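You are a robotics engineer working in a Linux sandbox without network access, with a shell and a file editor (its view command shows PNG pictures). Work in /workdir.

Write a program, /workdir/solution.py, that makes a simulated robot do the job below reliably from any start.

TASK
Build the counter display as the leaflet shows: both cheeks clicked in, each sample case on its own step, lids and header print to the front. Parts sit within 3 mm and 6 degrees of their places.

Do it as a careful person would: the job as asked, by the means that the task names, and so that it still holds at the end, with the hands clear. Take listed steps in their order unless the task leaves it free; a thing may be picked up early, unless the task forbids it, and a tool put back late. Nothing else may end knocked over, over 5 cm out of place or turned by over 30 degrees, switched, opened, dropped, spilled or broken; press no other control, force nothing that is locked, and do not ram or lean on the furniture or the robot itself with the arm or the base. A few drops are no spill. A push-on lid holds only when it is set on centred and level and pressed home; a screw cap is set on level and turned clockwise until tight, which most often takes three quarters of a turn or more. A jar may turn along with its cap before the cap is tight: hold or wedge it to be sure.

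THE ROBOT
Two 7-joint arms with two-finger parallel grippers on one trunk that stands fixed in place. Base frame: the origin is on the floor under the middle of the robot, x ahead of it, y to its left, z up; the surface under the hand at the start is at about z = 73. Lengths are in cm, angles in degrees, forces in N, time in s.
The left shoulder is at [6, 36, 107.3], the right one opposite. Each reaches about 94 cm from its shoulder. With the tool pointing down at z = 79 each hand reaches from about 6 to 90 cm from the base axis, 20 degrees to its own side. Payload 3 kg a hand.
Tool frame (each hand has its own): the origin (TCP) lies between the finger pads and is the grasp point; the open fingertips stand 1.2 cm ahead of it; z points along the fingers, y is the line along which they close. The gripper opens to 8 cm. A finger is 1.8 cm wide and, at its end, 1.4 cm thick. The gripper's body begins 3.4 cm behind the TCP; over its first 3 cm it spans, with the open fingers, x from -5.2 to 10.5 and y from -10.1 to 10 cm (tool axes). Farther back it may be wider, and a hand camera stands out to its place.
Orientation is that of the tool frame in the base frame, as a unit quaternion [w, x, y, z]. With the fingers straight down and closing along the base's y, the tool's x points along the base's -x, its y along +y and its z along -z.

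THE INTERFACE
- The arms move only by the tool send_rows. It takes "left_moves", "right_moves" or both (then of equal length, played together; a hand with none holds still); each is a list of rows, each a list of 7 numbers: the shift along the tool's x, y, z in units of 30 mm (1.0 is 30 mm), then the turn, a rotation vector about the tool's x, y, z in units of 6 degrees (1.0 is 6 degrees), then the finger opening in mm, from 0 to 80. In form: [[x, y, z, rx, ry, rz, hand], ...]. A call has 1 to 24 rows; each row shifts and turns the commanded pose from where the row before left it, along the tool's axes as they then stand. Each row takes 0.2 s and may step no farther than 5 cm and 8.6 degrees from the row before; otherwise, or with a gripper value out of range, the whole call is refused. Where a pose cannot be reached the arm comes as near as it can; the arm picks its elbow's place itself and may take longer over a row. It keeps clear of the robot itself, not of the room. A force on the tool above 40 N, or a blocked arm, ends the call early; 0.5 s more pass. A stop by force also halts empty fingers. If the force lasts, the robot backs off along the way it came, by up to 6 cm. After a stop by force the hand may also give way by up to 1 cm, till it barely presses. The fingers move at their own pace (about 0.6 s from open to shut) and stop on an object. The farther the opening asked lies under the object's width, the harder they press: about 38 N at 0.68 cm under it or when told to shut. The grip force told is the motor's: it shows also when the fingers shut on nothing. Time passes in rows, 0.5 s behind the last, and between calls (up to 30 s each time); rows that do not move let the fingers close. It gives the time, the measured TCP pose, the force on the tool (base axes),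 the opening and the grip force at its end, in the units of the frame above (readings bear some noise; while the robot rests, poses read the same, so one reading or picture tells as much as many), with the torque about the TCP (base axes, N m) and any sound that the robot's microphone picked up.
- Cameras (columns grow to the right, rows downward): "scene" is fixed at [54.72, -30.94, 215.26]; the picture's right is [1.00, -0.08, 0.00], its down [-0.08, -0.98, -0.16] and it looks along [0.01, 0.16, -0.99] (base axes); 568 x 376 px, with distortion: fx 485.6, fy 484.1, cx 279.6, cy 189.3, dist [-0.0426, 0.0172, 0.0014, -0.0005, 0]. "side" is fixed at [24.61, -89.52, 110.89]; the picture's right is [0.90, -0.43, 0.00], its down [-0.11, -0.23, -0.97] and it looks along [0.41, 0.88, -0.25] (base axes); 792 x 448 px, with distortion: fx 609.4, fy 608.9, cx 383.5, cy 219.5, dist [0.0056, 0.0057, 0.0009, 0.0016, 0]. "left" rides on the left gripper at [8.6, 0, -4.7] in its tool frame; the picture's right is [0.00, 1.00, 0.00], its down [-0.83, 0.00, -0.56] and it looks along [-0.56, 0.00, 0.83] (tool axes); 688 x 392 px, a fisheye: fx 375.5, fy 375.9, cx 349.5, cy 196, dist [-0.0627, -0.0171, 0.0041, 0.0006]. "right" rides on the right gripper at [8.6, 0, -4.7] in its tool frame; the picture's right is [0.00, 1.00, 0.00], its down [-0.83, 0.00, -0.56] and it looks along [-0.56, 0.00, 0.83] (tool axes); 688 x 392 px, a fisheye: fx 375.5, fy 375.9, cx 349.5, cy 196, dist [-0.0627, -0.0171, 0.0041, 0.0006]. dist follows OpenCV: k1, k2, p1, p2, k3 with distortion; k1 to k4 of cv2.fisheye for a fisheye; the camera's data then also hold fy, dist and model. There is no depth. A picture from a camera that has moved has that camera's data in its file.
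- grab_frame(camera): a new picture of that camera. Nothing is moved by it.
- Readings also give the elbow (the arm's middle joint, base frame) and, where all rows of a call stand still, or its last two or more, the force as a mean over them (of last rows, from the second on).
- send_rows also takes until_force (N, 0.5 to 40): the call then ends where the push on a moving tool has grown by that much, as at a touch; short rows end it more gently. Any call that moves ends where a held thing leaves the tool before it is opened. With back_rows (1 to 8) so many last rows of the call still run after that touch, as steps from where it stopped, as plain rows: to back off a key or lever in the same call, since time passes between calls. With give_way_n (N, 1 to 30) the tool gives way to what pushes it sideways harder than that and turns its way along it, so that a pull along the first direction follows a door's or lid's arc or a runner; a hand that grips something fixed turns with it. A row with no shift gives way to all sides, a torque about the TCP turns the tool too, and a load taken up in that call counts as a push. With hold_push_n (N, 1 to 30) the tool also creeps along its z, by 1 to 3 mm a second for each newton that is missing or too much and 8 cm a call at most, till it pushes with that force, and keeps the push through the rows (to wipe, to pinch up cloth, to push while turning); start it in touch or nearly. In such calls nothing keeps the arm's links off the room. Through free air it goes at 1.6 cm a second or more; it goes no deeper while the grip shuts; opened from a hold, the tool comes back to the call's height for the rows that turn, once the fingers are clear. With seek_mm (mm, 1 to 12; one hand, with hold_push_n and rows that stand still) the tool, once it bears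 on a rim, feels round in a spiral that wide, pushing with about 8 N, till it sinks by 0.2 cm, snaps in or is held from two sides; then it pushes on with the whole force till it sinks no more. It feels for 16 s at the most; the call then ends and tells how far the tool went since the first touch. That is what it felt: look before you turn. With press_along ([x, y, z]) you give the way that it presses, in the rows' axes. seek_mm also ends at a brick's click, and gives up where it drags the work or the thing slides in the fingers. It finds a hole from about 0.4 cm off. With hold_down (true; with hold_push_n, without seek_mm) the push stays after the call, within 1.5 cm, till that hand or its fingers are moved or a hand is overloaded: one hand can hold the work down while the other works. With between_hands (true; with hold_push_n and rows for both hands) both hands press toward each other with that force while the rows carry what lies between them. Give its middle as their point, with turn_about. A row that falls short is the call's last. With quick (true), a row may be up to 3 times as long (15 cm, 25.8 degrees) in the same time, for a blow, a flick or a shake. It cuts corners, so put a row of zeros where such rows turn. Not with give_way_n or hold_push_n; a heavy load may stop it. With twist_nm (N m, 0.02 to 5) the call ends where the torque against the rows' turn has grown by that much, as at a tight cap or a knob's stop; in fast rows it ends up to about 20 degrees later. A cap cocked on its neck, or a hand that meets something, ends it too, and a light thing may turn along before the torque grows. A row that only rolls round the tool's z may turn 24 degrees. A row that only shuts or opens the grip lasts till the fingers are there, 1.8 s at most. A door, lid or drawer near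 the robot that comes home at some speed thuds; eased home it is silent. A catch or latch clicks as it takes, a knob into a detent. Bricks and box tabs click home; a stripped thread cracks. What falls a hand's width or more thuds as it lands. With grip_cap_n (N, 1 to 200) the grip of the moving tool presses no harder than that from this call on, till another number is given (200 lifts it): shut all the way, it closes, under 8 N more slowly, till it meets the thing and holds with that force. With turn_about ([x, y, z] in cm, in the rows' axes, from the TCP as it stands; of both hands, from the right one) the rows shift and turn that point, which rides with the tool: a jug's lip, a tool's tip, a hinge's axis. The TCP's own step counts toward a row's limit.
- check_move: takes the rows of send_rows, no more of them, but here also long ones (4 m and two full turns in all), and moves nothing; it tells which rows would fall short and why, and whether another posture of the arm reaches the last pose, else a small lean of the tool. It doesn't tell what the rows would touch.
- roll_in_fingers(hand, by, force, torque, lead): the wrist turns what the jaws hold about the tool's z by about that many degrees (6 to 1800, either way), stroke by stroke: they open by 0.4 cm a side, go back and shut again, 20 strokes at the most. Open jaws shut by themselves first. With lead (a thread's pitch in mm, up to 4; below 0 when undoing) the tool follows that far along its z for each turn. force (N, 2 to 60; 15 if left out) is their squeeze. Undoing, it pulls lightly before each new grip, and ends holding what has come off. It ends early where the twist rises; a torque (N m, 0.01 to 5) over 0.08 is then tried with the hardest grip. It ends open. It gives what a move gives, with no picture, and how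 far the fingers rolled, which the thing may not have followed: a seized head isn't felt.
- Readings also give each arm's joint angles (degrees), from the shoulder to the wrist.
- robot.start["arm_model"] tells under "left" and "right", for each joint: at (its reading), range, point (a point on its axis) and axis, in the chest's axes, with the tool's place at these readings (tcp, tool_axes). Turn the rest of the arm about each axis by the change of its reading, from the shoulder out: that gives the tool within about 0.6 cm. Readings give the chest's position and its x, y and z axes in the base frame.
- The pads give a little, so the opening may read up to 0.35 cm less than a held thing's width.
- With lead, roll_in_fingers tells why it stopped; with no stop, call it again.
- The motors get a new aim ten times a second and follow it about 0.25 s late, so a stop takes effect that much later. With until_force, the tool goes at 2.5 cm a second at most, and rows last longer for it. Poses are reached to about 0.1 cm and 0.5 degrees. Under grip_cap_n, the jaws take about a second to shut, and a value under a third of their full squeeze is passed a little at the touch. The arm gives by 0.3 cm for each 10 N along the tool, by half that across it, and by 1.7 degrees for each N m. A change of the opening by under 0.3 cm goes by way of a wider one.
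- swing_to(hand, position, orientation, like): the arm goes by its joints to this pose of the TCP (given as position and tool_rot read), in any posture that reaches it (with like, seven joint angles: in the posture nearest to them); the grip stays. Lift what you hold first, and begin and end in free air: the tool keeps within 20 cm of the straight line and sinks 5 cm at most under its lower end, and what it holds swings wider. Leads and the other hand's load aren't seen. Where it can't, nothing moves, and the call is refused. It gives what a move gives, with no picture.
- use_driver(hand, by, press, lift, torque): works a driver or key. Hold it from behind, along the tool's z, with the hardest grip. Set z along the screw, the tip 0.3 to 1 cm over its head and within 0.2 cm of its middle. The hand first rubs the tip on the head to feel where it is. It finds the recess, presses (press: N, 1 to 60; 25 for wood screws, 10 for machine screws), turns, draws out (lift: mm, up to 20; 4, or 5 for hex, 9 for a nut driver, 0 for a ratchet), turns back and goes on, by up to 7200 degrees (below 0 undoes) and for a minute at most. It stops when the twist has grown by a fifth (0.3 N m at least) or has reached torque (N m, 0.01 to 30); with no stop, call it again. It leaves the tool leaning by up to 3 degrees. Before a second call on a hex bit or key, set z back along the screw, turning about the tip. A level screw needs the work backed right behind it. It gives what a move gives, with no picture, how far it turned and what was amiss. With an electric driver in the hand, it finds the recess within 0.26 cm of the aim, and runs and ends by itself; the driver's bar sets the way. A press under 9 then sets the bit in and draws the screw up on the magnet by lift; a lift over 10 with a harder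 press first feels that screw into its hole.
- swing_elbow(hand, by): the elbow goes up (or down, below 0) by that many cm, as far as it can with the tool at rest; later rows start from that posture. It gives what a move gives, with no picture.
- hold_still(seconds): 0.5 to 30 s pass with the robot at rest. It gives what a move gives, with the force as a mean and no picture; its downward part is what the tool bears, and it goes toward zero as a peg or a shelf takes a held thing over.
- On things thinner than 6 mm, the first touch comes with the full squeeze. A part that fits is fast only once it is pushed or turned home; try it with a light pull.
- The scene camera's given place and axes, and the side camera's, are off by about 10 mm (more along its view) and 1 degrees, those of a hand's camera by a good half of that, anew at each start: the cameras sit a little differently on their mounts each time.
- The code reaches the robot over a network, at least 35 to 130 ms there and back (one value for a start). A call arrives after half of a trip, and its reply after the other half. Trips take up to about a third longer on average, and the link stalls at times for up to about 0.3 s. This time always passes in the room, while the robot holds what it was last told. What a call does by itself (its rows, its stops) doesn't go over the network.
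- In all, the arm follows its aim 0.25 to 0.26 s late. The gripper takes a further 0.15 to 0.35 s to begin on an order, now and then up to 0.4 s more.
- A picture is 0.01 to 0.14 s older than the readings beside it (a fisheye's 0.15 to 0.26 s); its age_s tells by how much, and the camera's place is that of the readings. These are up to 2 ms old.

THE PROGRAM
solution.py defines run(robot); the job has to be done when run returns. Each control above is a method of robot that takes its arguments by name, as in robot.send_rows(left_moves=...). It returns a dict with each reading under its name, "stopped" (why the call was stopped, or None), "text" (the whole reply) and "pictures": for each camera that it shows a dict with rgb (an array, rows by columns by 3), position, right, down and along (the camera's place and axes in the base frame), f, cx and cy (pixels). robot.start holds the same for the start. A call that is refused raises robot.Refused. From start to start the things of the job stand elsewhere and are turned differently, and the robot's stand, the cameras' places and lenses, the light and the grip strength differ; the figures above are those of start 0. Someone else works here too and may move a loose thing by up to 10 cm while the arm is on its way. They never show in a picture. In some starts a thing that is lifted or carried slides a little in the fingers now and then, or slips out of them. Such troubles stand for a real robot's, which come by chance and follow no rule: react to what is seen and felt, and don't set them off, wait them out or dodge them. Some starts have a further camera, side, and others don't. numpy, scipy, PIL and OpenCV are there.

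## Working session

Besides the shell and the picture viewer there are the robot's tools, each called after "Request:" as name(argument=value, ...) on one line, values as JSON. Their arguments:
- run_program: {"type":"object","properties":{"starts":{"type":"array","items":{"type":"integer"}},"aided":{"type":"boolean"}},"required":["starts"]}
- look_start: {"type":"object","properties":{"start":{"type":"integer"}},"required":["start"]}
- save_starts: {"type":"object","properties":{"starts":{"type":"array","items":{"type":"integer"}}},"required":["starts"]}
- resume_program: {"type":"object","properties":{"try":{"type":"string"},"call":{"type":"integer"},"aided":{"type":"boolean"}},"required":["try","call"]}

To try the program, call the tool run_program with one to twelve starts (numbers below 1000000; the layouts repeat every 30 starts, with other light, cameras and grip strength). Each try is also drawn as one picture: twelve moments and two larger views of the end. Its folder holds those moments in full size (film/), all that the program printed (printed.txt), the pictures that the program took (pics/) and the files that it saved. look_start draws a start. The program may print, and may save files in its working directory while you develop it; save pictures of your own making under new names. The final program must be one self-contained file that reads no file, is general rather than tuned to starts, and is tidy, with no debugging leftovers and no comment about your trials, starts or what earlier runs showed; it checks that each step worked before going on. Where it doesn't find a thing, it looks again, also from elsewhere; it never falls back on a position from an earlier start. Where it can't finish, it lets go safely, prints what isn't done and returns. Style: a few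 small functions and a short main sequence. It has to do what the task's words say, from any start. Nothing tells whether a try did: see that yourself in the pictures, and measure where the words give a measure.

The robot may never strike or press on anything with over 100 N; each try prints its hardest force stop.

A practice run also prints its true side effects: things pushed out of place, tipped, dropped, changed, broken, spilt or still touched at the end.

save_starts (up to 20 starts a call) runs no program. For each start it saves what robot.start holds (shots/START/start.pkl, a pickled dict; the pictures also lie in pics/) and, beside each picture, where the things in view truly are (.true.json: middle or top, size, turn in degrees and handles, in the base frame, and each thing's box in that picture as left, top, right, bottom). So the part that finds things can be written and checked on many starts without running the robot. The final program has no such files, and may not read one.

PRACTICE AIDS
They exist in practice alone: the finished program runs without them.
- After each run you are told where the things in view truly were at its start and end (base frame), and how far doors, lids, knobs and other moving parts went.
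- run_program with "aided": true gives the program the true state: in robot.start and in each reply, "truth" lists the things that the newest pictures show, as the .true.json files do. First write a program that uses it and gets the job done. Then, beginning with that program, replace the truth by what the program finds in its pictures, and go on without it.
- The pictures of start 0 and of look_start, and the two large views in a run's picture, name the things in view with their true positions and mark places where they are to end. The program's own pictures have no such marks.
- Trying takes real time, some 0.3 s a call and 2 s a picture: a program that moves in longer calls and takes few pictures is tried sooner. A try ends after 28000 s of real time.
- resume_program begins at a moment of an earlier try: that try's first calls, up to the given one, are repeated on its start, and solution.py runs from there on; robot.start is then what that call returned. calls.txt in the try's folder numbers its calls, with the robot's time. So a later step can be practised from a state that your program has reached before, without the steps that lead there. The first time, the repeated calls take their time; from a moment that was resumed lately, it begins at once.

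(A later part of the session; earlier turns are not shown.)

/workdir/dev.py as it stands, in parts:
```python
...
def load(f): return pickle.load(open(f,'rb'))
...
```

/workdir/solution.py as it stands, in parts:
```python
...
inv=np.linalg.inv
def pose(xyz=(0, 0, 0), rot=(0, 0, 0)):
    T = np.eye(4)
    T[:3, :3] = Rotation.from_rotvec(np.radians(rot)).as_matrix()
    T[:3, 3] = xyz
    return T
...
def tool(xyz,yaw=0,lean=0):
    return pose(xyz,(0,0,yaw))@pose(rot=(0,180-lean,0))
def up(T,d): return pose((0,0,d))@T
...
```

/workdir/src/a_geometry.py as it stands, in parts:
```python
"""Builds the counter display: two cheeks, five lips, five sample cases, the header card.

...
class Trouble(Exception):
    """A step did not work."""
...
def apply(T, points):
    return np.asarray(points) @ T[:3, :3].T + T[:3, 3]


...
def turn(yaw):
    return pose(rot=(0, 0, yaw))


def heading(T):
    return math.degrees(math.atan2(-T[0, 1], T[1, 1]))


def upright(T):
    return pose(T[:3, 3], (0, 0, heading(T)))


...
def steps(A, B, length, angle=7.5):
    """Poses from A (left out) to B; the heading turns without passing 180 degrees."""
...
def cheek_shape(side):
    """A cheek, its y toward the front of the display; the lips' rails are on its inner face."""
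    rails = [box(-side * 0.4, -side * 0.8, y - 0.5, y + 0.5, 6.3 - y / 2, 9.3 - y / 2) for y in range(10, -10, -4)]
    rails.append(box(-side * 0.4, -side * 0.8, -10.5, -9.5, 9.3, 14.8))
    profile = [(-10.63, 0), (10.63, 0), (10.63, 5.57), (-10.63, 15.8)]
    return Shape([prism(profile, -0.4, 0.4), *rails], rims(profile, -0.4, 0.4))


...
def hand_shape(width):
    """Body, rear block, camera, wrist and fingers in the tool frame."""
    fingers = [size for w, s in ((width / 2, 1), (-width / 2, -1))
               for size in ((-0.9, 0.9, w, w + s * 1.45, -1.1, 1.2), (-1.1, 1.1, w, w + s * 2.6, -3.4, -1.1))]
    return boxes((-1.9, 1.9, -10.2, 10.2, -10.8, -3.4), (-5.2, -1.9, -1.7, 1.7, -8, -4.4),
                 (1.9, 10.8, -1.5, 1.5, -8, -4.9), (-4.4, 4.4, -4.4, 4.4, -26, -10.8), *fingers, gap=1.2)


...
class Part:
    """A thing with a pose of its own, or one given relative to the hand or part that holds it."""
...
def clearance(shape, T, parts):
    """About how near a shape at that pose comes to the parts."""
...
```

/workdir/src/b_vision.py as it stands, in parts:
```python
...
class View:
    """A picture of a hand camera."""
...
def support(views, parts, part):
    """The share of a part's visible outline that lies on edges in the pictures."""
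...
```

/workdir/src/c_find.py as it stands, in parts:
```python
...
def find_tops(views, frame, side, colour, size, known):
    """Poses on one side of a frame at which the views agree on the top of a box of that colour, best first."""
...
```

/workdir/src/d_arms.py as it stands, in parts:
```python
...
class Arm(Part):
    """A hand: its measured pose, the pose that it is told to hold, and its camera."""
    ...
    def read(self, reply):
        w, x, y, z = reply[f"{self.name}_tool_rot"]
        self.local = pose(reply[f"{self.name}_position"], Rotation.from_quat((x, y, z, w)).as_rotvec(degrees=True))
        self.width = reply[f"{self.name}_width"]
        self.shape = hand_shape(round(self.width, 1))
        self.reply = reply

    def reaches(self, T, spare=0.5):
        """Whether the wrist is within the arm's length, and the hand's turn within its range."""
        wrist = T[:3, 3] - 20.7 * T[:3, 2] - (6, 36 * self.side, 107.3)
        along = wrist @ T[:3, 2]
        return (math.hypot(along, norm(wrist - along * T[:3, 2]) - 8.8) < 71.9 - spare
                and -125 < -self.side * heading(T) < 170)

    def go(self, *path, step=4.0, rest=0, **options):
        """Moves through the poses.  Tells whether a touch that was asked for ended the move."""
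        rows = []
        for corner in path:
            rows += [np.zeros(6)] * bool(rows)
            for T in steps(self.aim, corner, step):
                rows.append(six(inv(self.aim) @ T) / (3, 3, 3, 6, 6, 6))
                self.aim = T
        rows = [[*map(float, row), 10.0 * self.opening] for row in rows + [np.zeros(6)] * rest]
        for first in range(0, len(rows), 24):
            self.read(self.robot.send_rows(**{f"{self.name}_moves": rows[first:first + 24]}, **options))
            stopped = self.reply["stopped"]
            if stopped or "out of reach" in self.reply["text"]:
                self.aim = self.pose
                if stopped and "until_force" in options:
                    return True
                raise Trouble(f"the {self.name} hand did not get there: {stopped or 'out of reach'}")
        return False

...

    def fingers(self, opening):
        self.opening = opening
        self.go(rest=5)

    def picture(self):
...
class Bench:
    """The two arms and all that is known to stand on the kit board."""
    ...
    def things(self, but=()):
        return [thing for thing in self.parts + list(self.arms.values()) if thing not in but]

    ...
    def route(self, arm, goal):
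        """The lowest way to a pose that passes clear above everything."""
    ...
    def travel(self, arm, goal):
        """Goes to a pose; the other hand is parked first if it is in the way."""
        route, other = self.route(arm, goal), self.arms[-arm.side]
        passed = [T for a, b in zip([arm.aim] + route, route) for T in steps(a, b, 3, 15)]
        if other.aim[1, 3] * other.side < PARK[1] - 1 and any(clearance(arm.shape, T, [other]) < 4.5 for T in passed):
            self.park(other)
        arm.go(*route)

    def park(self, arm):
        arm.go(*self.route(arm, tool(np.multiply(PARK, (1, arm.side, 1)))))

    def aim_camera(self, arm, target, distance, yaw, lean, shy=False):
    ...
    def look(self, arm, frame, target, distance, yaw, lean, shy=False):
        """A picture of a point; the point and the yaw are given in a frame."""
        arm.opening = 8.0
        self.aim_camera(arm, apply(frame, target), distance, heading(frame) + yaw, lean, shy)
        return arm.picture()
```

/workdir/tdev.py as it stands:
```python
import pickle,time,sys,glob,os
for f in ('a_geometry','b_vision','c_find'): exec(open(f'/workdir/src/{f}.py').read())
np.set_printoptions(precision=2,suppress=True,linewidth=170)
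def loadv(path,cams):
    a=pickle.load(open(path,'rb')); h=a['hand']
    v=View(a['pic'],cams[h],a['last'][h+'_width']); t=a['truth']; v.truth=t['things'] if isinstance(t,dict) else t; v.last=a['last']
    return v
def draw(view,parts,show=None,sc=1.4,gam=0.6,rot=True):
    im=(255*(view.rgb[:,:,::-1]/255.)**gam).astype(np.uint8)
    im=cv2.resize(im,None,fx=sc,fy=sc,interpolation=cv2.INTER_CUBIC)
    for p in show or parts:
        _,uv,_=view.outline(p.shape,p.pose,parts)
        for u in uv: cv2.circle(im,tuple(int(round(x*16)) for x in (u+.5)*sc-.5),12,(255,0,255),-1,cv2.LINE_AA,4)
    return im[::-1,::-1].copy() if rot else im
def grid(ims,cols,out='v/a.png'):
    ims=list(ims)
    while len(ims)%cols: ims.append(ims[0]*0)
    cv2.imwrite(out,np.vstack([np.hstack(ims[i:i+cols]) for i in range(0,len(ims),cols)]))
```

```bash
cd /workdir; python - <<'EOF'
s=open('src/d_arms.py').read()
a=s.index('    def go(self'); b=s.index('    def fingers(')
s=s[:a]+'''    def send(self, poses, **options):
        """Plays the poses as rows.  Returns why the robot stopped early, or None."""
        for first in range(0, len(poses), 24):
            rows = []
            for T in poses[first:first + 24]:
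                rows.append([*map(float, six(inv(self.aim) @ T) / (3, 3, 3, 6, 6, 6)), 10.0 * self.opening])
                self.aim = T
            self.read(self.robot.send_rows(**{f"{self.name}_moves": rows}, **options))
            if self.reply["stopped"] or "out of reach" in self.reply["text"]:
                self.aim = self.pose
                return self.reply["stopped"] or "out of reach"
        return None

    def go(self, goal, step=4.0):
        stopped = self.send(steps(self.aim, goal, step))
        if stopped == "out of reach" and norm(goal[:3, 3] - self.pose[:3, 3]) > 0.3:
            stopped = self.send(steps(self.aim, goal, step))
        if stopped and (stopped != "out of reach" or norm(goal[:3, 3] - self.pose[:3, 3]) > 3):
            raise Trouble(f"the {self.name} hand did not get there: {stopped}")

    def settle(self, goal):
        """Goes to a pose and takes out what the arm misses it by."""
        self.go(goal, 2.0)
        miss = inv(self.pose) @ goal
        if norm(six(miss) * (1, 1, 1, 0.1, 0.1, 0.1)) > 0.06:
            self.go(self.aim @ miss)

    def lower(self, depth, force, step=0.3):
        """Goes straight down until something pushes back with that force; tells whether it did."""
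        start = self.aim
        stopped = self.send(steps(start, up(start, -depth), step), until_force=force)
        if stopped and "as was asked" not in stopped:
            raise Trouble(f"the {self.name} hand was stopped: {stopped}")
        if stopped:
            self.aim = up(start, self.pose[2, 3] - start[2, 3])
        return bool(stopped)

'''+s[b:]
s=s.replace("        self.go(rest=5)\n","        self.send([self.aim] * 4)\n")
s=s.replace('''        arm.go(*route)

    def park(self, arm):
        arm.go(*self.route(arm, tool(np.multiply(PARK, (1, arm.side, 1)))))
''','''        for corner in route:
            arm.go(corner)

    def park(self, arm):
        for corner in self.route(arm, tool(np.multiply(PARK, (1, arm.side, 1)))):
            arm.go(corner)
''')
open('src/d_arms.py','w').write(s)
EOF
cat > src/e_job.py <<'EOF'


# ---------------------------------------------------------------- surveying the kit

MOUNT_PLAY = (0.6, 0.6, 0.6, 0.7, 0.7, 0.7)        # sigmas of shifts and turns, as fit takes them
FOOT_PLAY = (0.3, 0.3, 0.02, 0.01, 0.01, 1)
STANDING = (0.4, 0.4, 0.02, 0.01, 1, 2)
IN_FINGERS = (0.04, 0.5, 0.5, 4, 0.3, 0.3)
SEATED = (0.2, 0.2, 0.2, 1.5, 1.5, 1.5)
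# Looks of the left hand, mirrored for the right one: point on the board, distance, yaw, lean.
FOOT_LOOKS = (((-3, 0, 4), 30, 30, 10), ((-3, 0, 4), 27, 0, -15), ((0, 0, 4), 30, -50, 28),
              ((-2, 0, 4), 27, -90, 0), ((-4, 6, 4), 28, -90, -20))
SIDE_LOOKS = (((-4, 28, 4), 30, -10, -10), ((-12, 28, 4), 27, -90, -20), ((4, 28, 4), 27, -90, -20))
COLOURS = ("black", "red", "yellow", "green", "blue")          # the leaflet's order, from the front


def tour(bench, arm, looks):
    return [bench.look(arm, bench.foot.pose, (x, arm.side * y, z), distance, arm.side * yaw, lean)
            for (x, y, z), distance, yaw, lean in looks]


def calibrate(bench, arm, views):
    """Finds how a hand's camera really sits from its views of the foot."""
    foot, first, tries = bench.foot, bench.foot.local, []
    for depth in (0, 1.2, -1.2):
        arm.camera.local, foot.local = pose((0, 0, depth)), first
        fit(views, bench.parts, {arm.camera: MOUNT_PLAY, foot: (2, 2, 0.03, 0.01, 0.01, 3)}, (12, 9, 6, 4, 3))
        fit(views, bench.parts, {arm.camera: MOUNT_PLAY, foot: (1, 1, 0.3, 0.01, 0.01, 1)}, (3, 2, 2))
        tries.append((support(views, bench.parts, foot), arm.camera.local, foot.local))
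        if tries[-1][0] > 0.85:
            break
    best, arm.camera.local, foot.local = max(tries, key=lambda found: found[0])
    if best < 0.7:
        raise Trouble("the foot was not found")


def survey_foot(bench):
    """Finds the foot and the cheeks beside it, and calibrates both cameras."""
    foot, views = bench.foot, []
    for side, arm in bench.arms.items():
        arm.go(tool((48, side * 22, 114), 0, -8))
    overview = [arm.picture() for arm in bench.arms.values()]
    search(overview, [], foot, (20, 20, 0, 0, 0, 24), (1, 1, 1, 1, 1, 4), 5)
    cheeks = [Part(f"{arm.name} cheek", cheek_shape(side), foot.pose @ pose((0, side * 16, 0), (0, 0, 90)))
              for side, arm in bench.arms.items()]
    for cheek in cheeks:
        search(overview, [foot], cheek, (5, 8, 0, 0, 0, 8), (0.5, 1, 1, 1, 1, 4), 5)
    bench.parts += cheeks
    for arm, first in zip(bench.arms.values(), overview):
        bench.park(bench.arms[-arm.side])
        own = tour(bench, arm, FOOT_LOOKS)
        calibrate(bench, arm, own + [first])
        views += own
    bench.park(bench.arms[-1])
    for cheek in cheeks:
        search(views, [foot], cheek, (1.2, 1.5, 0, 0, 0, 3), (0.15, 0.3, 1, 1, 1, 1), 3)
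        fit(views, bench.parts, {cheek: STANDING}, (2.5, 2, 2))
    fit(views, bench.parts, {foot: (1, 1, 0.3, 0.01, 0.01, 1), **{arm.camera: MOUNT_PLAY for arm in bench.arms.values()}},
        (2.5, 2, 2))
    return cheeks, overview


def survey_plates(bench, overview):
    """Finds the lips and the header on the left of the board."""
    views, frame = tour(bench, bench.arms[1], SIDE_LOOKS) + overview[:1], bench.foot.pose
    header = Part("header", HEADER, frame @ pose((0, 28, 0)))
    search(views + overview[1:], bench.parts, header, (18, 10, 0, 0, 0, 12), (0.6, 0.6, 1, 1, 1, 6), 5)
    search(views, bench.parts, header, (0.8, 0.8, 0, 0, 2, 4), (0.1, 0.2, 1, 1, 1, 1), 3)
    bench.parts.append(header)
    fit(views, bench.parts, {header: STANDING}, (2.5, 2, 2))
    tops = list(itertools.islice(find_tops(views, frame, 1, "clear", LIP.size, bench.parts), 5))
    lips = [Part("lip", LIP, T) for T in sorted(tops, key=lambda T: T[0, 3])]
    bench.parts += lips
    return lips, header


def survey_cases(bench, cases):
    """Finds these cases on the right of the board."""
    bench.parts = bench.parts + [case for case in cases if case not in bench.parts and case.local is not None]
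    views = tour(bench, bench.arms[-1], SIDE_LOOKS)
    known = [part for part in bench.parts if part not in cases]
    for case in cases:
        tops = find_tops(views, bench.foot.pose, -1, case.name.split()[0], (2.4, 12.3, 7.9), known)
        T = next((T for T in tops if clearance(CASE, T, known) > -0.3), None)
        if T is None:
            raise Trouble(f"the {case.name} was not found")
        case.put(T)
    bench.parts = known + cases
    fit(views, bench.parts, {case: (0.4, 0.4, 0.02, 0.01, 0.01, 2) for case in cases}, (4, 3, 2, 2))


def read_face(bench, part):
    """Turns the pose of a case so that its lettered face is its front."""
    if abs(heading(part.pose)) > 90:
        part.put(part.pose @ turn(180))
    for lean in (0, -15):
        view = bench.look(bench.arms[-1], part.pose, (-1.2, 0, 5.5), 18, 0, lean)
        fit([view], bench.parts, {part: (0.2, 0.2, 0.01, 0.01, 0.01, 1)}, (4, 3, 2))
        contrast = print_contrast(view, part, bench.parts)
        if contrast:
            return part.put(part.pose @ turn(180 * (contrast < 1.9)))
    raise Trouble(f"the face of the {part.name} cannot be seen")


# ---------------------------------------------------------------- moving a part

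def kind(part):
    return part.name.split()[-1]


def finger_gap(part):
    return {"cheek": 3.0, "lip": 2.2, "case": 3.5, "header": 2.2}[kind(part)]


def drop_height(part):
    """From how high above its place a part is let down."""
    return {"cheek": 2.0, "lip": 6.0, "case": 7.5, "header": 8.8}[kind(part)]


def grips(bench, part):
    """Hands and their poses on the top edge of a part, the plainest first."""
    own = 1 if apply(inv(bench.foot.pose), part.pose[:3, 3])[1] > 0 else -1
    if kind(part) == "cheek":
        return [(bench.arms[own], tool((0, 0.3, 9.2), -90, 15))]
    height = {"lip": 3.0, "case": 7.55, "header": 14.2}[kind(part)]
    options = itertools.product((own, -own), (0, 1.25, -1.25, 2.5, -2.5, 3.5, 5), range(0, 75, 5))
    return [(bench.arms[side], tool((0, side * offset, height), -90 * side, lean))
            for side, offset, lean in sorted(options, key=lambda o: 6 * (o[0] != own) + abs(o[1]) + o[2] / 6)]


def choose_grip(bench, part, goal, height):
    """A hand and grip with which a part can be taken where it is and let down at the goal."""
    shape, others = hand_shape(finger_gap(part)), [other for other in bench.parts if other is not part]
    for least in (0.5, 0.2):
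        for arm, grip in grips(bench, part):
            start, end = upright(part.pose) @ grip, goal @ grip
            top = up(end, height + 1)
            if (all(arm.reaches(T) for T in (start, up(start, top[2, 3] - start[2, 3]), top, end))
                    and clearance(shape, grip, [Part(part.name, part.shape, np.eye(4))]) > 0.3
                    and all(clearance(shape, up(T, rise), others) > least for T in (start, end) for rise in (0, 2, 5))):
                return arm, grip
    raise Trouble(f"no hand can take the {part.name} to its place")


def pick(bench, arm, part, grip):
    """Looks at a part once more from just above it and grips it."""
    arm.opening = finger_gap(part)
    bench.travel(arm, up(upright(part.pose) @ grip, 3.5))
    views = [arm.picture()]
    fit(views, bench.parts, {part: (0.2, 0.2, 0.01, 0.01, 0.2, 1)}, (5, 3, 2))
    if support(views, bench.parts, part) < 0.3:
        raise Trouble(f"the {part.name} is no longer where it was")
    arm.settle(up(upright(part.pose) @ grip, 3.0))
    if arm.lower(3.0, 4, 0.5):
        arm.go(up(arm.aim, 3))
        raise Trouble(f"the fingers met something at the {part.name}")
    arm.fingers(0)
    part.put(arm.pose @ inv(grip), arm)
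    if abs(arm.width - part.shape.size[0]) > 0.3 or arm.width < 0.12:
        raise Trouble(f"the fingers missed the {part.name}")


def both_views(bench, arm, target):
    """Pictures of a point by the working hand and, slantwise from the front, by the other one."""
    other = bench.arms[-arm.side]
    frame = pose(target, (0, 0, heading(bench.foot.pose)))
    return [bench.look(other, frame, (0, 0, 0), 28, arm.side * 40, 28, shy=True), arm.picture()]


def gauge(bench, arm, part):
    """Measures how a part lies in the fingers, and where the foot is."""
    views = both_views(bench, arm, apply(part.pose, part.shape.middle * (1, 1, 0.5)))
    fit(views, bench.things(), {bench.foot: FOOT_PLAY}, (4, 3, 2))
    search(views, bench.things([part]), part, (0, 1, 1, 6, 0, 0), (1, 0.1, 0.1, 1, 1, 1), 1)
    fit(views, bench.things(), {bench.foot: FOOT_PLAY, part: IN_FINGERS}, (2.5, 2, 2))


def insert(bench, arm, part, place):
    """Carries a held part over its place and lets it down until it is home."""
    foot, height = bench.foot, drop_height(part)
    aside = pose((0, 0.6 * np.sign(place[1, 3]) * (kind(part) == "cheek"), height))
    bench.travel(arm, foot.pose @ aside @ place @ inv(part.local))
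    for _ in range(3):
        gauge(bench, arm, part)
        goal = foot.pose @ place @ inv(part.local)
        arm.settle(up(goal, height))
        arm.lower(height + 0.5, 4)
        if arm.pose[2, 3] - goal[2, 3] < 0.4:
            if kind(part) == "cheek":
                arm.lower(1.2, 14, 0.15)
            return
        arm.go(up(goal, height), 2)
    raise Trouble(f"the {part.name} does not go in")


def let_go(bench, arm, part, base=None):
    arm.fingers(finger_gap(part))
    part.put(part.pose, base)
    arm.go(up(arm.aim, 4), 2)


def check_place(bench, arm, part, place):
    views = both_views(bench, arm, apply(part.pose, part.shape.middle))
    part.put(bench.foot.pose @ place, bench.foot)
    fit(views, bench.things(), {bench.foot: FOOT_PLAY, part: SEATED}, (3, 2, 2))


def install(bench, part, place):
    arm, grip = choose_grip(bench, part, bench.foot.pose @ place, drop_height(part))
    pick(bench, arm, part, grip)
    insert(bench, arm, part, place)
    let_go(bench, arm, part, bench.foot)
    check_place(bench, arm, part, place)


def slide_header(bench, header):
    """Slides the header along its holder, out of the hand's way to the lips."""
    goal = upright(header.pose) @ pose((0, -7, 0))
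    arm, grip = choose_grip(bench, header, goal, 0)
    pick(bench, arm, header, grip)
    arm.go(up(arm.aim, 0.15))
    arm.go(arm.aim @ inv(grip) @ pose((0, -7, 0)) @ grip, 1)
    arm.lower(0.6, 3)
    let_go(bench, arm, header)


def run(robot):
    bench = Bench(robot)
    cheeks, overview = survey_foot(bench)
    lips, header = survey_plates(bench, overview)
    cases = [Part(f"{colour} case", CASE) for colour in COLOURS]
    survey_cases(bench, cases)
    for cheek, side in zip(cheeks, (1, -1)):
        install(bench, cheek, pose((0, side * 7.1, 0.6), (0, 0, 90)))
    slide_header(bench, header)
    for step in range(5):
        install(bench, lips.pop(), pose((4 * step - 10, 0, 1.8 + 2 * step)))
    for step, case in enumerate(cases):
        read_face(bench, case)
        install(bench, case, pose((4 * step - 8, 0, 1.8 + 2 * step)))
    install(bench, header, pose((10, 0, 9.8)))
    for arm in bench.arms.values():
        bench.park(arm)
EOF
cat > src/z_dev.py <<'EOF'


# ---------------------------------------------------------------- DEV ONLY
import pickle, sys, traceback, time
np.set_printoptions(precision=2, suppress=True, linewidth=200)
D = dict(n=0, truth={}, bench=None, log=[])
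def log(*a):
    D['log'].append(' '.join(str(x) for x in a)); open('log.txt', 'a').write(D['log'][-1] + '\n')
def caller():
    return '/'.join(f.name for f in traceback.extract_stack() if f.name in ('survey_foot','survey_plates','survey_cases','read_face','pick','gauge','check_place','slide_header','insert','relocate','recover','put_back'))
def state():
    b = D['bench']
    return [(p.name, p.pose, p.base.name if p.base is not None else None) for p in b.parts], {a.name: (a.pose, a.width, a.camera.local) for a in b.arms.values()}
def picture(self):
    self.read(self.robot.hold_still(seconds=0.5))
    r = self.robot.grab_frame(camera=self.name)
    t = r.get('truth') or []
    t = t['things'] if isinstance(t, dict) else t
    D['last_truth'] = t
    D['n'] += 1
    pickle.dump(dict(pic=r['pictures'][self.name], hand=self.name, last={k: v for k, v in self.reply.items() if k not in ('pictures', 'truth')}, truth=t, state=state(), tag=caller()), open('p%03d.pkl' % D['n'], 'wb'))
    log('pic', D['n'], self.name, caller(), 't', self.reply['t'])
    v = View(r['pictures'][self.name], self.camera, self.width); v.truth = t; v.n = D['n']
    return v
Arm.picture = picture
_send = Arm.send
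def send(self, poses, **o):
    r = _send(self, poses, **o); q = self.reply
    extra = [l for l in q['text'].split('\n') if not l.startswith(('left_', 'right_', 'chest', 't:', 'stops so far'))]
    log('   ', self.name[0], caller(), len(poses), o or '', self.pose[:3, 3], 'e', np.r_[self.pose[:3, 3] - poses[-1][:3, 3], six(self.pose @ inv(poses[-1]))[3:]], 'F', q[self.name + '_ft_force'], q[self.name + '_ft_torque'], 'w', self.width, 't', q['t'], [e[:150].replace('the force on the tool changed by as much as was asked','touch').split('; the commanded')[0] for e in extra] or '')
    return r
Arm.send = send
def true_error(part, views):
    key = {'case': part.name.split()[0] + ' sample', 'foot': 'foot', 'lip': 'lip'}.get(kind(part), part.name)
    c = apply(part.pose, (0, 0, {'case': 4, 'foot': 4.9, 'lip': 1.9, 'header': 7.6, 'cheek': 7.8}[kind(part)]))
    if kind(part) == 'cheek': c = c + part.pose[:3, 0] * (-0.2 if 'left' in part.name else 0.2)
    ts = [t for v in views for t in getattr(v, 'truth', []) if key in t['name']]
    if not ts: return None
    t = min(ts, key=lambda t: norm(c - t['centre']))
    return np.r_[c - t['centre'], (heading(part.pose) - t['yaw']) % 90 if 0 else (heading(part.pose) - t['yaw'] + 45) % 90 - 45, t['tilt']]
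_fit = fit
def fit(views, parts, free, reaches=(6, 4, 2.5, 2)):
    before = {p: p.local for p in free}
    _fit(views, parts, free, reaches)
    for p in free:
        if isinstance(p, Part):
            log('  fit', caller(), p.name, [getattr(v,'n',0) for v in views], 'moved', six(inv(before[p]) @ p.local), 'err', true_error(p, views), 'sup', np.array([support([v], parts, p) for v in views]))
_search = search
def search(views, parts, part, *a):
    before = part.local
    _search(views, parts, part, *a)
    log('  search', part.name, 'moved', six(inv(before) @ part.local))
_choose = choose_grip
def choose_grip(bench, part, *a, **k):
    t0 = time.process_time()
    arm, grip = _choose(bench, part, *a, **k)
    log('GRIP', part.name, arm.name, grip[:3, 3], 'lean', round(math.degrees(math.acos(min(1, -grip[2, 2])))), 'cpu %.1f' % (time.process_time() - t0))
    return arm, grip
_pc = print_contrast
def print_contrast(view, part, parts):
    r = _pc(view, part, parts); log('  contrast', part.name, r); return r
_init = Bench.__init__
def init(self, robot):
    _init(self, robot); D['bench'] = self
Bench.__init__ = init
_run = run
def run(robot):
    try:
        _run(robot)
    except Exception as e:
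        log(traceback.format_exc()); print('EXC', repr(e), caller(), D['n'])
    print('t', D['bench'].arms[1].reply['t'], 'pics', D['n'], 'cpu %.0f' % time.process_time())
EOF
cat > build.sh <<'EOF'
cd /workdir
if [ "$1" = final ]; then cat src/[a-y]_*.py > solution.py; else cat src/[a-z]_*.py > solution.py; fi
python -m pyflakes solution.py 2>/dev/null; python -c "import ast;ast.parse(open('solution.py').read())"; wc -l solution.py
EOF
sed -i "s/('a_geometry','b_vision','c_find')/('a_geometry','b_vision','c_find','d_arms','e_job')/" tdev.py
sh build.sh
cat > t7.py <<'EOF'
# planner dry run on all layouts
from tdev import *
import json
class FakeRobot:
    def __init__(s,st): s.start=st
for s in map(int,sys.argv[1:]) if sys.argv[1:] else range(30):
    st=pickle.load(open(f'shots/{s}/start.pkl','rb'))
    T=json.load(open(glob.glob(f'shots/{s}/pics/*scene*.true.json')[0])); T=T['things'] if isinstance(T,dict) else T
    T={t['name']:t for t in T}
    b=Bench(FakeRobot(st)); F=pose((*T['stepped display foot']['centre'][:2],74.2)); b.foot.local=F
    ch=[Part(n+' cheek',cheek_shape(k),F@pose((-1,k*14.5,0),(0,0,90))) for n,k in(('left',1),('right',-1))]
    lips=[Part('lip',LIP,F@pose((-14.5+4.6*i,27.5,0))) for i in range(5)]; hd=Part('header',HEADER,F@pose((9.3,27.5,0)))
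    cs=[Part(c+' case',CASE,pose((*T[c+' sample case']['centre'][:2],74.2),(0,0,T[c+' sample case']['yaw']+90))) for c in COLOURS]
    b.parts+=ch+lips+[hd]+cs; out=[]; t0=time.process_time()
    def do(p,place,h=None,base=b.foot):
        try:
            a,g=choose_grip(b,p,F@place,drop_height(p) if h is None else h)
            out.append('%s%g/%d'%(a.name[0],round(g[1,3]*a.side,1),round(math.degrees(math.acos(min(1,-g[2,2]))))))
        except Trouble: out.append('XXX')
        p.put(F@place,base)
    for c,k in zip(ch,(1,-1)): do(c,pose((0,k*7.1,.6),(0,0,90)))
    out.append('|');do(hd,pose((9.3,20.5,0)),0,None);out.append('|')
    for i in range(5): do(lips.pop(),pose((4*i-10,0,1.8+2*i)))
    out.append('|')
    for i,c in enumerate(cs): do(c,pose((4*i-8,0,1.8+2*i)))
    out.append('|');do(hd,pose((10,0,9.8)))
    print(s,F[:2,3],' '.join(out),'%.0fs'%(time.process_time()-t0))
EOF
python t7.py
```

```text
905 solution.py
0 [67.8 -9.5] l0.3/15 r-0.3/15 | l0/0 | l2.5/0 l2.5/0 l0/0 l0/0 l0/10 | r-0/0 r-0/0 r-0/0 r-0/0 r-0/0 | l1.2/40 2s
1 [62.8  0.5] l0.3/15 r-0.3/15 | l0/0 | l2.5/0 l2.5/0 l0/0 l0/0 l0/0 | r-0/0 r-0/0 r-0/0 r-0/0 r-0/0 | l0/0 5s
2 [62.8  5.5] l0.3/15 r-0.3/15 | l0/0 | l2.5/0 l2.5/0 l0/0 l0/0 l0/0 | r-0/0 r-0/0 r-0/0 r-0/0 r-0/0 | l0/0 6s
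3 [67.8 -9.5] l0.3/15 r-0.3/15 | l0/0 | l2.5/0 l2.5/0 l0/0 l0/0 l0/10 | r-0/0 r-0/0 r-0/0 r-0/0 r-0/0 | l1.2/40 3s
4 [57.8  0.5] l0.3/15 r-0.3/15 | l0/0 | l2.5/0 l2.5/0 l0/0 l0/0 l0/0 | r-0/0 r-0/0 r-0/0 r-0/0 r-0/0 | l0/0 5s
5 [67.8 -4.5] l0.3/15 r-0.3/15 | l0/0 | l2.5/0 l2.5/0 l0/0 l0/0 l0/0 | r-0/0 r-0/0 r-0/0 r-0/0 r-0/0 | l0/30 3s
6 [72.8 -4.5] l0.3/15 r-0.3/15 | l0/0 | l2.5/0 l2.5/0 l0/0 l0/0 l1.2/20 | r-0/0 r-0/0 r-0/0 r-0/0 r-0/20 | l5/55 2s
7 [72.8 -9.5] l0.3/15 r-0.3/15 | l0/0 | l2.5/0 l2.5/0 l0/0 l0/15 r-0/0 | r-0/0 r-0/0 r-0/0 r-0/0 r-0/5 | XXX 2s
8 [62.8 -9.5] l0.3/15 r-0.3/15 | l0/0 | l2.5/0 l2.5/0 l0/0 l0/0 l0/0 | r-0/0 r-0/0 r-0/0 r-0/0 r-0/0 | l0/20 3s
9 [62.8  0.5] l0.3/15 r-0.3/15 | l0/0 | l2.5/0 l2.5/0 l0/0 l0/0 l0/0 | r-0/0 r-0/0 r-0/0 r-0/0 r-0/0 | l0/0 4s
10 [62.8 -4.5] l0.3/15 r-0.3/15 | l0/0 | l2.5/0 l2.5/0 l0/0 l0/0 l0/0 | r-0/0 r-0/0 r-0/0 r-0/0 r-0/0 | l0/10 3s
11 [62.8  0.5] l0.3/15 r-0.3/15 | l0/0 | l2.5/0 l2.5/0 l0/0 l0/0 l0/0 | r-0/0 r-0/0 r-0/0 r-0/0 r-0/0 | l0/0 4s
12 [67.8 -9.5] l0.3/15 r-0.3/15 | l0/0 | l2.5/0 l2.5/0 l0/0 l0/0 l0/10 | r-0/0 r-0/0 r-0/0 r-0/0 r-0/0 | l1.2/40 2s
13 [57.8 -9.5] l0.3/15 r-0.3/15 | l0/0 | l2.5/0 l2.5/0 l0/0 l0/0 l0/0 | r-0/0 r-0/0 r-0/0 r-0/0 r-0/0 | l0/0 3s
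14 [52.8 -9.5] l0.3/15 r-0.3/15 | l0/0 | l2.5/0 l2.5/0 l0/0 l0/0 l0/0 | r-0/0 r-0/0 r-0/0 r-0/0 r-0/0 | l0/0 3s
15 [52.8 -4.5] l0.3/15 r-0.3/15 | l0/0 | l2.5/0 l2.5/0 l0/0 l0/0 l0/0 | r-0/0 r-0/0 r-0/0 r-0/0 r-0/0 | l0/0 4s
16 [67.8 -9.5] l0.3/15 r-0.3/15 | l0/0 | l2.5/0 l2.5/0 l0/0 l0/0 l0/10 | r-0/0 r-0/0 r-0/0 r-0/0 r-0/0 | l1.2/40 3s
17 [62.8  0.5] l0.3/15 r-0.3/15 | l0/0 | l2.5/0 l2.5/0 l0/0 l0/0 l0/0 | r-0/0 r-0/0 r-0/0 r-0/0 r-0/0 | l0/0 4s
18 [57.8  0.5] l0.3/15 r-0.3/15 | l0/0 | l2.5/0 l2.5/0 l0/0 l0/0 l0/0 | r-2.5/0 r-0/0 r-0/0 r-0/0 r-0/0 | l0/0 5s
19 [62.8 -9.5] l0.3/15 r-0.3/15 | l0/0 | l2.5/0 l2.5/0 l0/0 l0/0 l0/0 | r-0/0 r-0/0 r-0/0 r-0/0 r-0/0 | l0/20 5sTraceback (most recent call last):
  File "/workdir/t7.py", line 10, in <module>
    b=Bench(FakeRobot(st)); F=pose((*T['stepped display foot']['centre'][:2],74.2)); b.foot.local=F
                                     ~^^^^^^^^^^^^^^^^^^^^^^^^
KeyError: 'stepped display foot'
```

```bash
cd /workdir; sed -i 's/"header": 8.8}/"header": 7.3}/; s/(0, 1.25, -1.25, 2.5, -2.5, 3.5, 5), range(0, 75, 5))/(0, 1.25, -1.25, 2.5, -2.5, 3.5, 5.4), range(0, 95, 5))/' src/e_job.py
python - <<'EOF'
s=open('/workdir/t7.py').read()
s=s.replace("""T=json.load(open(glob.glob(f'shots/{s}/pics/*scene*.true.json')[0])); T=T['things'] if isinstance(T,dict) else T
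""","""T=[json.load(open(f)) for f in glob.glob(f'shots/{s}/pics/*.true.json')]; T=[x for t in T for x in (t['things'] if isinstance(t,dict) else t)]
""").replace("F=pose((*T['stepped display foot']['centre'][:2],74.2))","F=pose((*(T['stepped display foot']['centre'][:2] if 'stepped display foot' in T else np.array(T['right cheek']['centre'][:2])+(1,14.3)),74.2))")
open('/workdir/t7.py','w').write(s)
EOF
python t7.py 6 7 20 21 22 23 24 25 26 27 28 29; sh build.sh
```

```text
6 [72.8 -4.5] l0.3/15 r-0.3/15 | l0/0 | l2.5/0 l2.5/0 l0/0 l0/0 l1.2/20 | r-0/0 r-0/0 r-0/0 r-0/0 r-0/20 | l5.4/50 4s
7 [72.8 -9.5] l0.3/15 r-0.3/15 | l0/0 | l2.5/0 l2.5/0 l0/0 l0/15 r-0/0 | r-0/0 r-0/0 r-0/0 r-0/0 r-0/5 | l5.4/70 4s
20 [72.8 -9.5] l0.3/15 r-0.3/15 | l0/0 | l2.5/0 l2.5/0 l0/0 l0/15 r-0/0 | r-0/0 r-0/0 r-0/0 r-0/0 r-0/5 | l5.4/70 3s
21 [72.8 -4.5] l0.3/15 r-0.3/15 | l0/0 | l2.5/0 l2.5/0 l0/0 l0/0 l1.2/20 | r-0/0 r-0/0 r-0/0 r-0/0 r-0/20 | l5.4/50 4s
22 [62.8  5.5] l0.3/15 r-0.3/15 | l0/0 | l2.5/0 l2.5/0 l0/0 l0/0 l0/0 | l3.5/0 r-0/0 r-0/0 r-0/0 r-0/0 | l0/0 6s
23 [72.8 -9.5] l0.3/15 r-0.3/15 | l0/0 | l2.5/0 l2.5/0 l0/0 l0/15 r-0/0 | r-0/0 r-0/0 r-0/0 r-0/0 r-0/5 | l5.4/70 4s
24 [62.8 -4.5] l0.3/15 r-0.3/15 | l0/0 | l2.5/0 l2.5/0 l0/0 l0/0 l0/0 | r-0/0 r-0/0 r-0/0 r-0/0 r-0/0 | l0/5 5s
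25 [62.8  0.5] l0.3/15 r-0.3/15 | l0/0 | l2.5/0 l2.5/0 l0/0 l0/0 l0/0 | r-0/0 r-0/0 r-0/0 r-0/0 r-0/0 | l0/0 7s
26 [67.8 -9.5] l0.3/15 r-0.3/15 | l0/0 | l2.5/0 l2.5/0 l0/0 l0/0 l0/10 | r-2.5/0 r-0/0 r-0/0 r-0/0 r-0/0 | l1.2/40 5s
27 [67.8 -9.5] l0.3/15 r-0.3/15 | l0/0 | l2.5/0 l2.5/0 l0/0 l0/0 l0/10 | r-0/0 r-0/0 r-0/0 r-0/0 r-0/0 | l1.2/40 5s
28 [72.8  5.5] l0.3/15 r-0.3/15 | l0/0 | l2.5/0 l2.5/0 l0/0 l0/0 l0/0 | r-0/0 r-0/0 r-0/0 r-0/20 l0/15 | l1.2/40 5s
29 [67.8  0.5] l0.3/15 r-0.3/15 | l0/0 | l2.5/0 l2.5/0 l0/0 l0/0 l0/0 | r-0/0 r-0/0 r-0/0 r-0/0 r-0/0 | l0/20 3s
905 solution.py
```

Request:
run_program(starts=[0,14,23,22], aided=true)

```text
start 0: the program ran to its end; ended at 101 s after 61 calls; force stops 0; side effects: none; picture: runs/007_start0/film.png
truly, at the start (base frame, cm): display lip middle [53.3, 18.0, 76.1], turned -90.0 degrees; display lip middle [57.9, 18.0, 76.1], turned -90.0 degrees; display lip middle [62.5, 18.0, 76.1], turned -90.0 degrees; display lip middle [67.1, 18.0, 76.1], turned -90.0 degrees; display lip middle [71.7, 18.0, 76.1], turned -90.0 degrees; black sample case middle [65.5, -37.5, 78.2], turned -88.0 degrees; red sample case middle [77.7, -37.8, 78.2], turned -92.0 degrees; yellow sample case middle [59.4, -37.2, 78.2], turned -88.0 degrees; green sample case middle [71.6, -37.4, 78.2], turned -92.0 degrees; blue sample case middle [51.7, -39.6, 78.2], turned -116.0 degrees; header card middle [77.1, 18.0, 81.8], turned -90.0 degrees; left cheek middle [66.8, 4.8, 82.0], turned -90.0 degrees; right cheek middle [66.8, -23.8, 82.0], turned -90.0 degrees; stepped display foot middle [67.8, -9.5, 79.1], turned -90.0 degrees; display kit board middle [65.8, -9.5, 74.8], turned -90.0 degrees
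truly, at the end (base frame, cm): display lip middle [53.3, 18.0, 76.1], turned -90.0 degrees; display lip middle [57.9, 18.0, 76.1], turned -90.0 degrees; display lip middle [62.5, 18.0, 76.1], turned -90.0 degrees; display lip middle [67.1, 18.0, 76.1], turned -90.0 degrees; display lip middle [71.7, 18.0, 76.1], turned -90.0 degrees; black sample case middle [65.5, -37.5, 78.2], turned -88.0 degrees; red sample case middle [77.7, -37.8, 78.2], turned -92.0 degrees; yellow sample case middle [59.4, -37.2, 78.2], turned -88.0 degrees; green sample case middle [71.6, -37.4, 78.2], turned -92.0 degrees; blue sample case middle [51.7, -39.6, 78.2], turned -116.0 degrees; header card middle [77.1, 18.0, 81.8], turned -90.0 degrees; left cheek middle [66.8, 4.8, 82.0], turned -90.0 degrees; right cheek middle [66.8, -23.8, 82.0], turned -90.0 degrees; stepped display foot middle [67.8, -9.5, 79.1], turned -90.0 degrees; display kit board middle [65.8, -9.5, 74.8], turned -90.0 degrees; leaflet middle [99.1, -3.2, 86.3], turned -97.0 degrees
EXC Trouble('the left cheek is no longer where it was')  19
t 100.6 pics 19 cpu 25

start 14: the program ran to its end; ended at 104 s after 66 calls; force stops 0; side effects: none; picture: runs/007_start14/film.png
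truly, at the start (base frame, cm): display lip middle [38.3, 18.0, 76.1], turned -90.0 degrees; display lip middle [42.9, 18.0, 76.1], turned -90.0 degrees; display lip middle [47.5, 18.0, 76.1], turned -90.0 degrees; display lip middle [52.1, 18.0, 76.1], turned -90.0 degrees; display lip middle [56.7, 18.0, 76.1], turned -90.0 degrees; black sample case middle [50.5, -37.5, 78.2], turned -88.0 degrees; red sample case middle [62.7, -37.8, 78.2], turned -92.0 degrees; yellow sample case middle [44.4, -37.2, 78.2], turned -88.0 degrees; green sample case middle [56.6, -37.4, 78.2], turned -92.0 degrees; blue sample case middle [38.3, -37.9, 78.2], turned -88.0 degrees; header card middle [62.1, 18.0, 81.8], turned -90.0 degrees; left cheek middle [51.8, 4.8, 82.0], turned -90.0 degrees; right cheek middle [51.8, -23.8, 82.0], turned -90.0 degrees; stepped display foot middle [52.8, -9.5, 79.1], turned -90.0 degrees; display kit board middle [50.8, -9.5, 74.8], turned -90.0 degrees
truly, at the end (base frame, cm): display lip middle [38.3, 18.0, 76.1], turned -90.0 degrees; display lip middle [42.9, 18.0, 76.1], turned -90.0 degrees; display lip middle [47.5, 18.5, 76.1], turned -90.0 degrees; display lip middle [52.1, 18.4, 76.1], turned -90.0 degrees; display lip middle [56.7, 18.8, 76.1], turned -90.0 degrees; black sample case middle [50.5, -37.5, 78.2], turned -88.0 degrees; red sample case middle [62.7, -37.8, 78.2], turned -92.0 degrees; yellow sample case middle [44.4, -37.2, 78.2], turned -88.0 degrees; green sample case middle [56.6, -37.4, 78.2], turned -92.0 degrees; blue sample case middle [38.3, -37.9, 78.2], turned -88.0 degrees; header card middle [62.3, 18.4, 81.8], turned -90.0 degrees; left cheek middle [51.3, 11.7, 78.5], turned -90.0 degrees; right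 cheek middle [51.8, -23.8, 82.0], turned -90.0 degrees; stepped display foot middle [52.8, -9.5, 79.1], turned -90.0 degrees; display kit board middle [50.8, -9.5, 74.8], turned -90.0 degrees; leaflet middle [83.2, -17.4, 86.3], turned -87.0 degrees
EXC Trouble('the left hand did not get there: stopped in row 1 (left hand): the held thing left the tool; the commanded pose is now the measured one')  19
t 104.1 pics 19 cpu 23

start 23: the program ran to its end; ended at 144 s after 95 calls; force stops 0; side effects: display left is still touched; picture: runs/007_start23/film.png
truly, at the start (base frame, cm): display lip middle [58.3, 18.0, 76.1], turned -90.0 degrees; display lip middle [62.9, 18.0, 76.1], turned -90.0 degrees; display lip middle [67.5, 18.0, 76.1], turned -90.0 degrees; display lip middle [72.1, 18.0, 76.1], turned -90.0 degrees; display lip middle [76.7, 18.0, 76.1], turned -90.0 degrees; black sample case middle [70.2, -35.8, 78.2], turned 86.0 degrees; red sample case middle [82.7, -37.9, 78.2], turned -92.0 degrees; yellow sample case middle [63.8, -35.4, 78.2], turned 87.0 degrees; green sample case middle [76.6, -37.4, 78.2], turned -92.0 degrees; blue sample case middle [58.3, -37.9, 78.2], turned -88.0 degrees; header card middle [82.1, 18.0, 81.8], turned -90.0 degrees; left cheek middle [71.8, 4.8, 82.0], turned -90.0 degrees; right cheek middle [71.8, -23.8, 82.0], turned -90.0 degrees; stepped display foot middle [72.8, -9.5, 79.1], turned -90.0 degrees; display kit board middle [70.8, -9.5, 74.8], turned -90.0 degrees
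truly, at the end (base frame, cm): display lip middle [58.3, 18.0, 76.1], turned -90.0 degrees; display lip middle [62.9, 18.0, 76.1], turned -90.0 degrees; display lip middle [67.5, 18.0, 76.1], turned -90.0 degrees; display lip middle [72.1, 18.0, 76.1], turned -90.0 degrees; display lip middle [76.7, 18.0, 76.1], turned -90.0 degrees; black sample case middle [70.2, -35.8, 78.2], turned 86.0 degrees; red sample case middle [82.7, -37.9, 78.2], turned -92.0 degrees; yellow sample case middle [63.8, -35.4, 78.2], turned 87.0 degrees; green sample case middle [76.6, -37.4, 78.2], turned -92.0 degrees; blue sample case middle [58.3, -37.9, 78.2], turned -88.0 degrees; header card middle [82.1, 18.0, 81.8], turned -90.0 degrees; left cheek middle [71.7, -2.2, 84.1], turned -90.0 degrees; right cheek middle [71.8, -23.8, 82.0], turned -90.0 degrees; stepped display foot middle [72.8, -9.1, 79.1], turned -90.0 degrees; display kit board middle [70.8, -9.5, 74.8], turned -90.0 degrees; leaflet middle [102.1, -16.0, 86.3], turned -89.0 degrees
EXC Trouble('the left cheek does not go in')  25
t 143.6 pics 25 cpu 25

start 22: the program ran to its end; ended at 129 s after 84 calls; force stops 0; side effects: none; picture: runs/007_start22/film.png
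truly, at the start (base frame, cm): display lip middle [48.3, 33.0, 76.1], turned -90.0 degrees; display lip middle [52.9, 33.0, 76.1], turned -90.0 degrees; display lip middle [57.5, 33.0, 76.1], turned -90.0 degrees; display lip middle [62.1, 33.0, 76.1], turned -90.0 degrees; display lip middle [66.7, 33.0, 76.1], turned -90.0 degrees; black sample case middle [60.5, -22.5, 78.2], turned -88.0 degrees; red sample case middle [72.4, -20.9, 78.2], turned 79.0 degrees; yellow sample case middle [54.4, -22.2, 78.2], turned -88.0 degrees; green sample case middle [65.1, -26.3, 78.2], turned 92.0 degrees; blue sample case middle [48.3, -22.9, 78.2], turned -88.0 degrees; header card middle [72.1, 33.0, 81.8], turned -90.0 degrees; left cheek middle [61.8, 19.8, 82.0], turned -90.0 degrees; right cheek middle [61.8, -8.8, 82.0], turned -90.0 degrees; stepped display foot middle [62.8, 5.5, 79.1], turned -90.0 degrees; display kit board middle [60.8, 5.5, 74.8], turned -90.0 degrees
truly, at the end (base frame, cm): display lip middle [48.3, 33.0, 76.1], turned -90.0 degrees; display lip middle [52.9, 33.0, 76.1], turned -90.0 degrees; display lip middle [57.5, 33.0, 76.1], turned -90.0 degrees; display lip middle [62.1, 33.0, 76.1], turned -90.0 degrees; display lip middle [66.7, 33.0, 76.1], turned -90.0 degrees; black sample case middle [60.5, -22.5, 78.2], turned -88.0 degrees; red sample case middle [72.4, -20.9, 78.2], turned 79.0 degrees; yellow sample case middle [54.4, -22.2, 78.2], turned -88.0 degrees; green sample case middle [65.1, -26.3, 78.2], turned 92.0 degrees; blue sample case middle [48.3, -22.9, 78.2], turned -88.0 degrees; header card middle [72.1, 33.0, 81.8], turned -90.0 degrees; left cheek middle [62.9, 12.3, 82.7], turned -90.0 degrees; right cheek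 middle [61.8, -8.8, 82.0], turned -90.0 degrees; stepped display foot middle [62.8, 5.5, 79.1], turned -90.0 degrees; display kit board middle [60.8, 5.5, 74.8], turned -90.0 degrees; leaflet middle [94.0, 8.6, 86.3], turned -101.0 degrees
EXC Trouble('no hand can take the right cheek to its place')  23
t 129.0 pics 23 cpu 25
```

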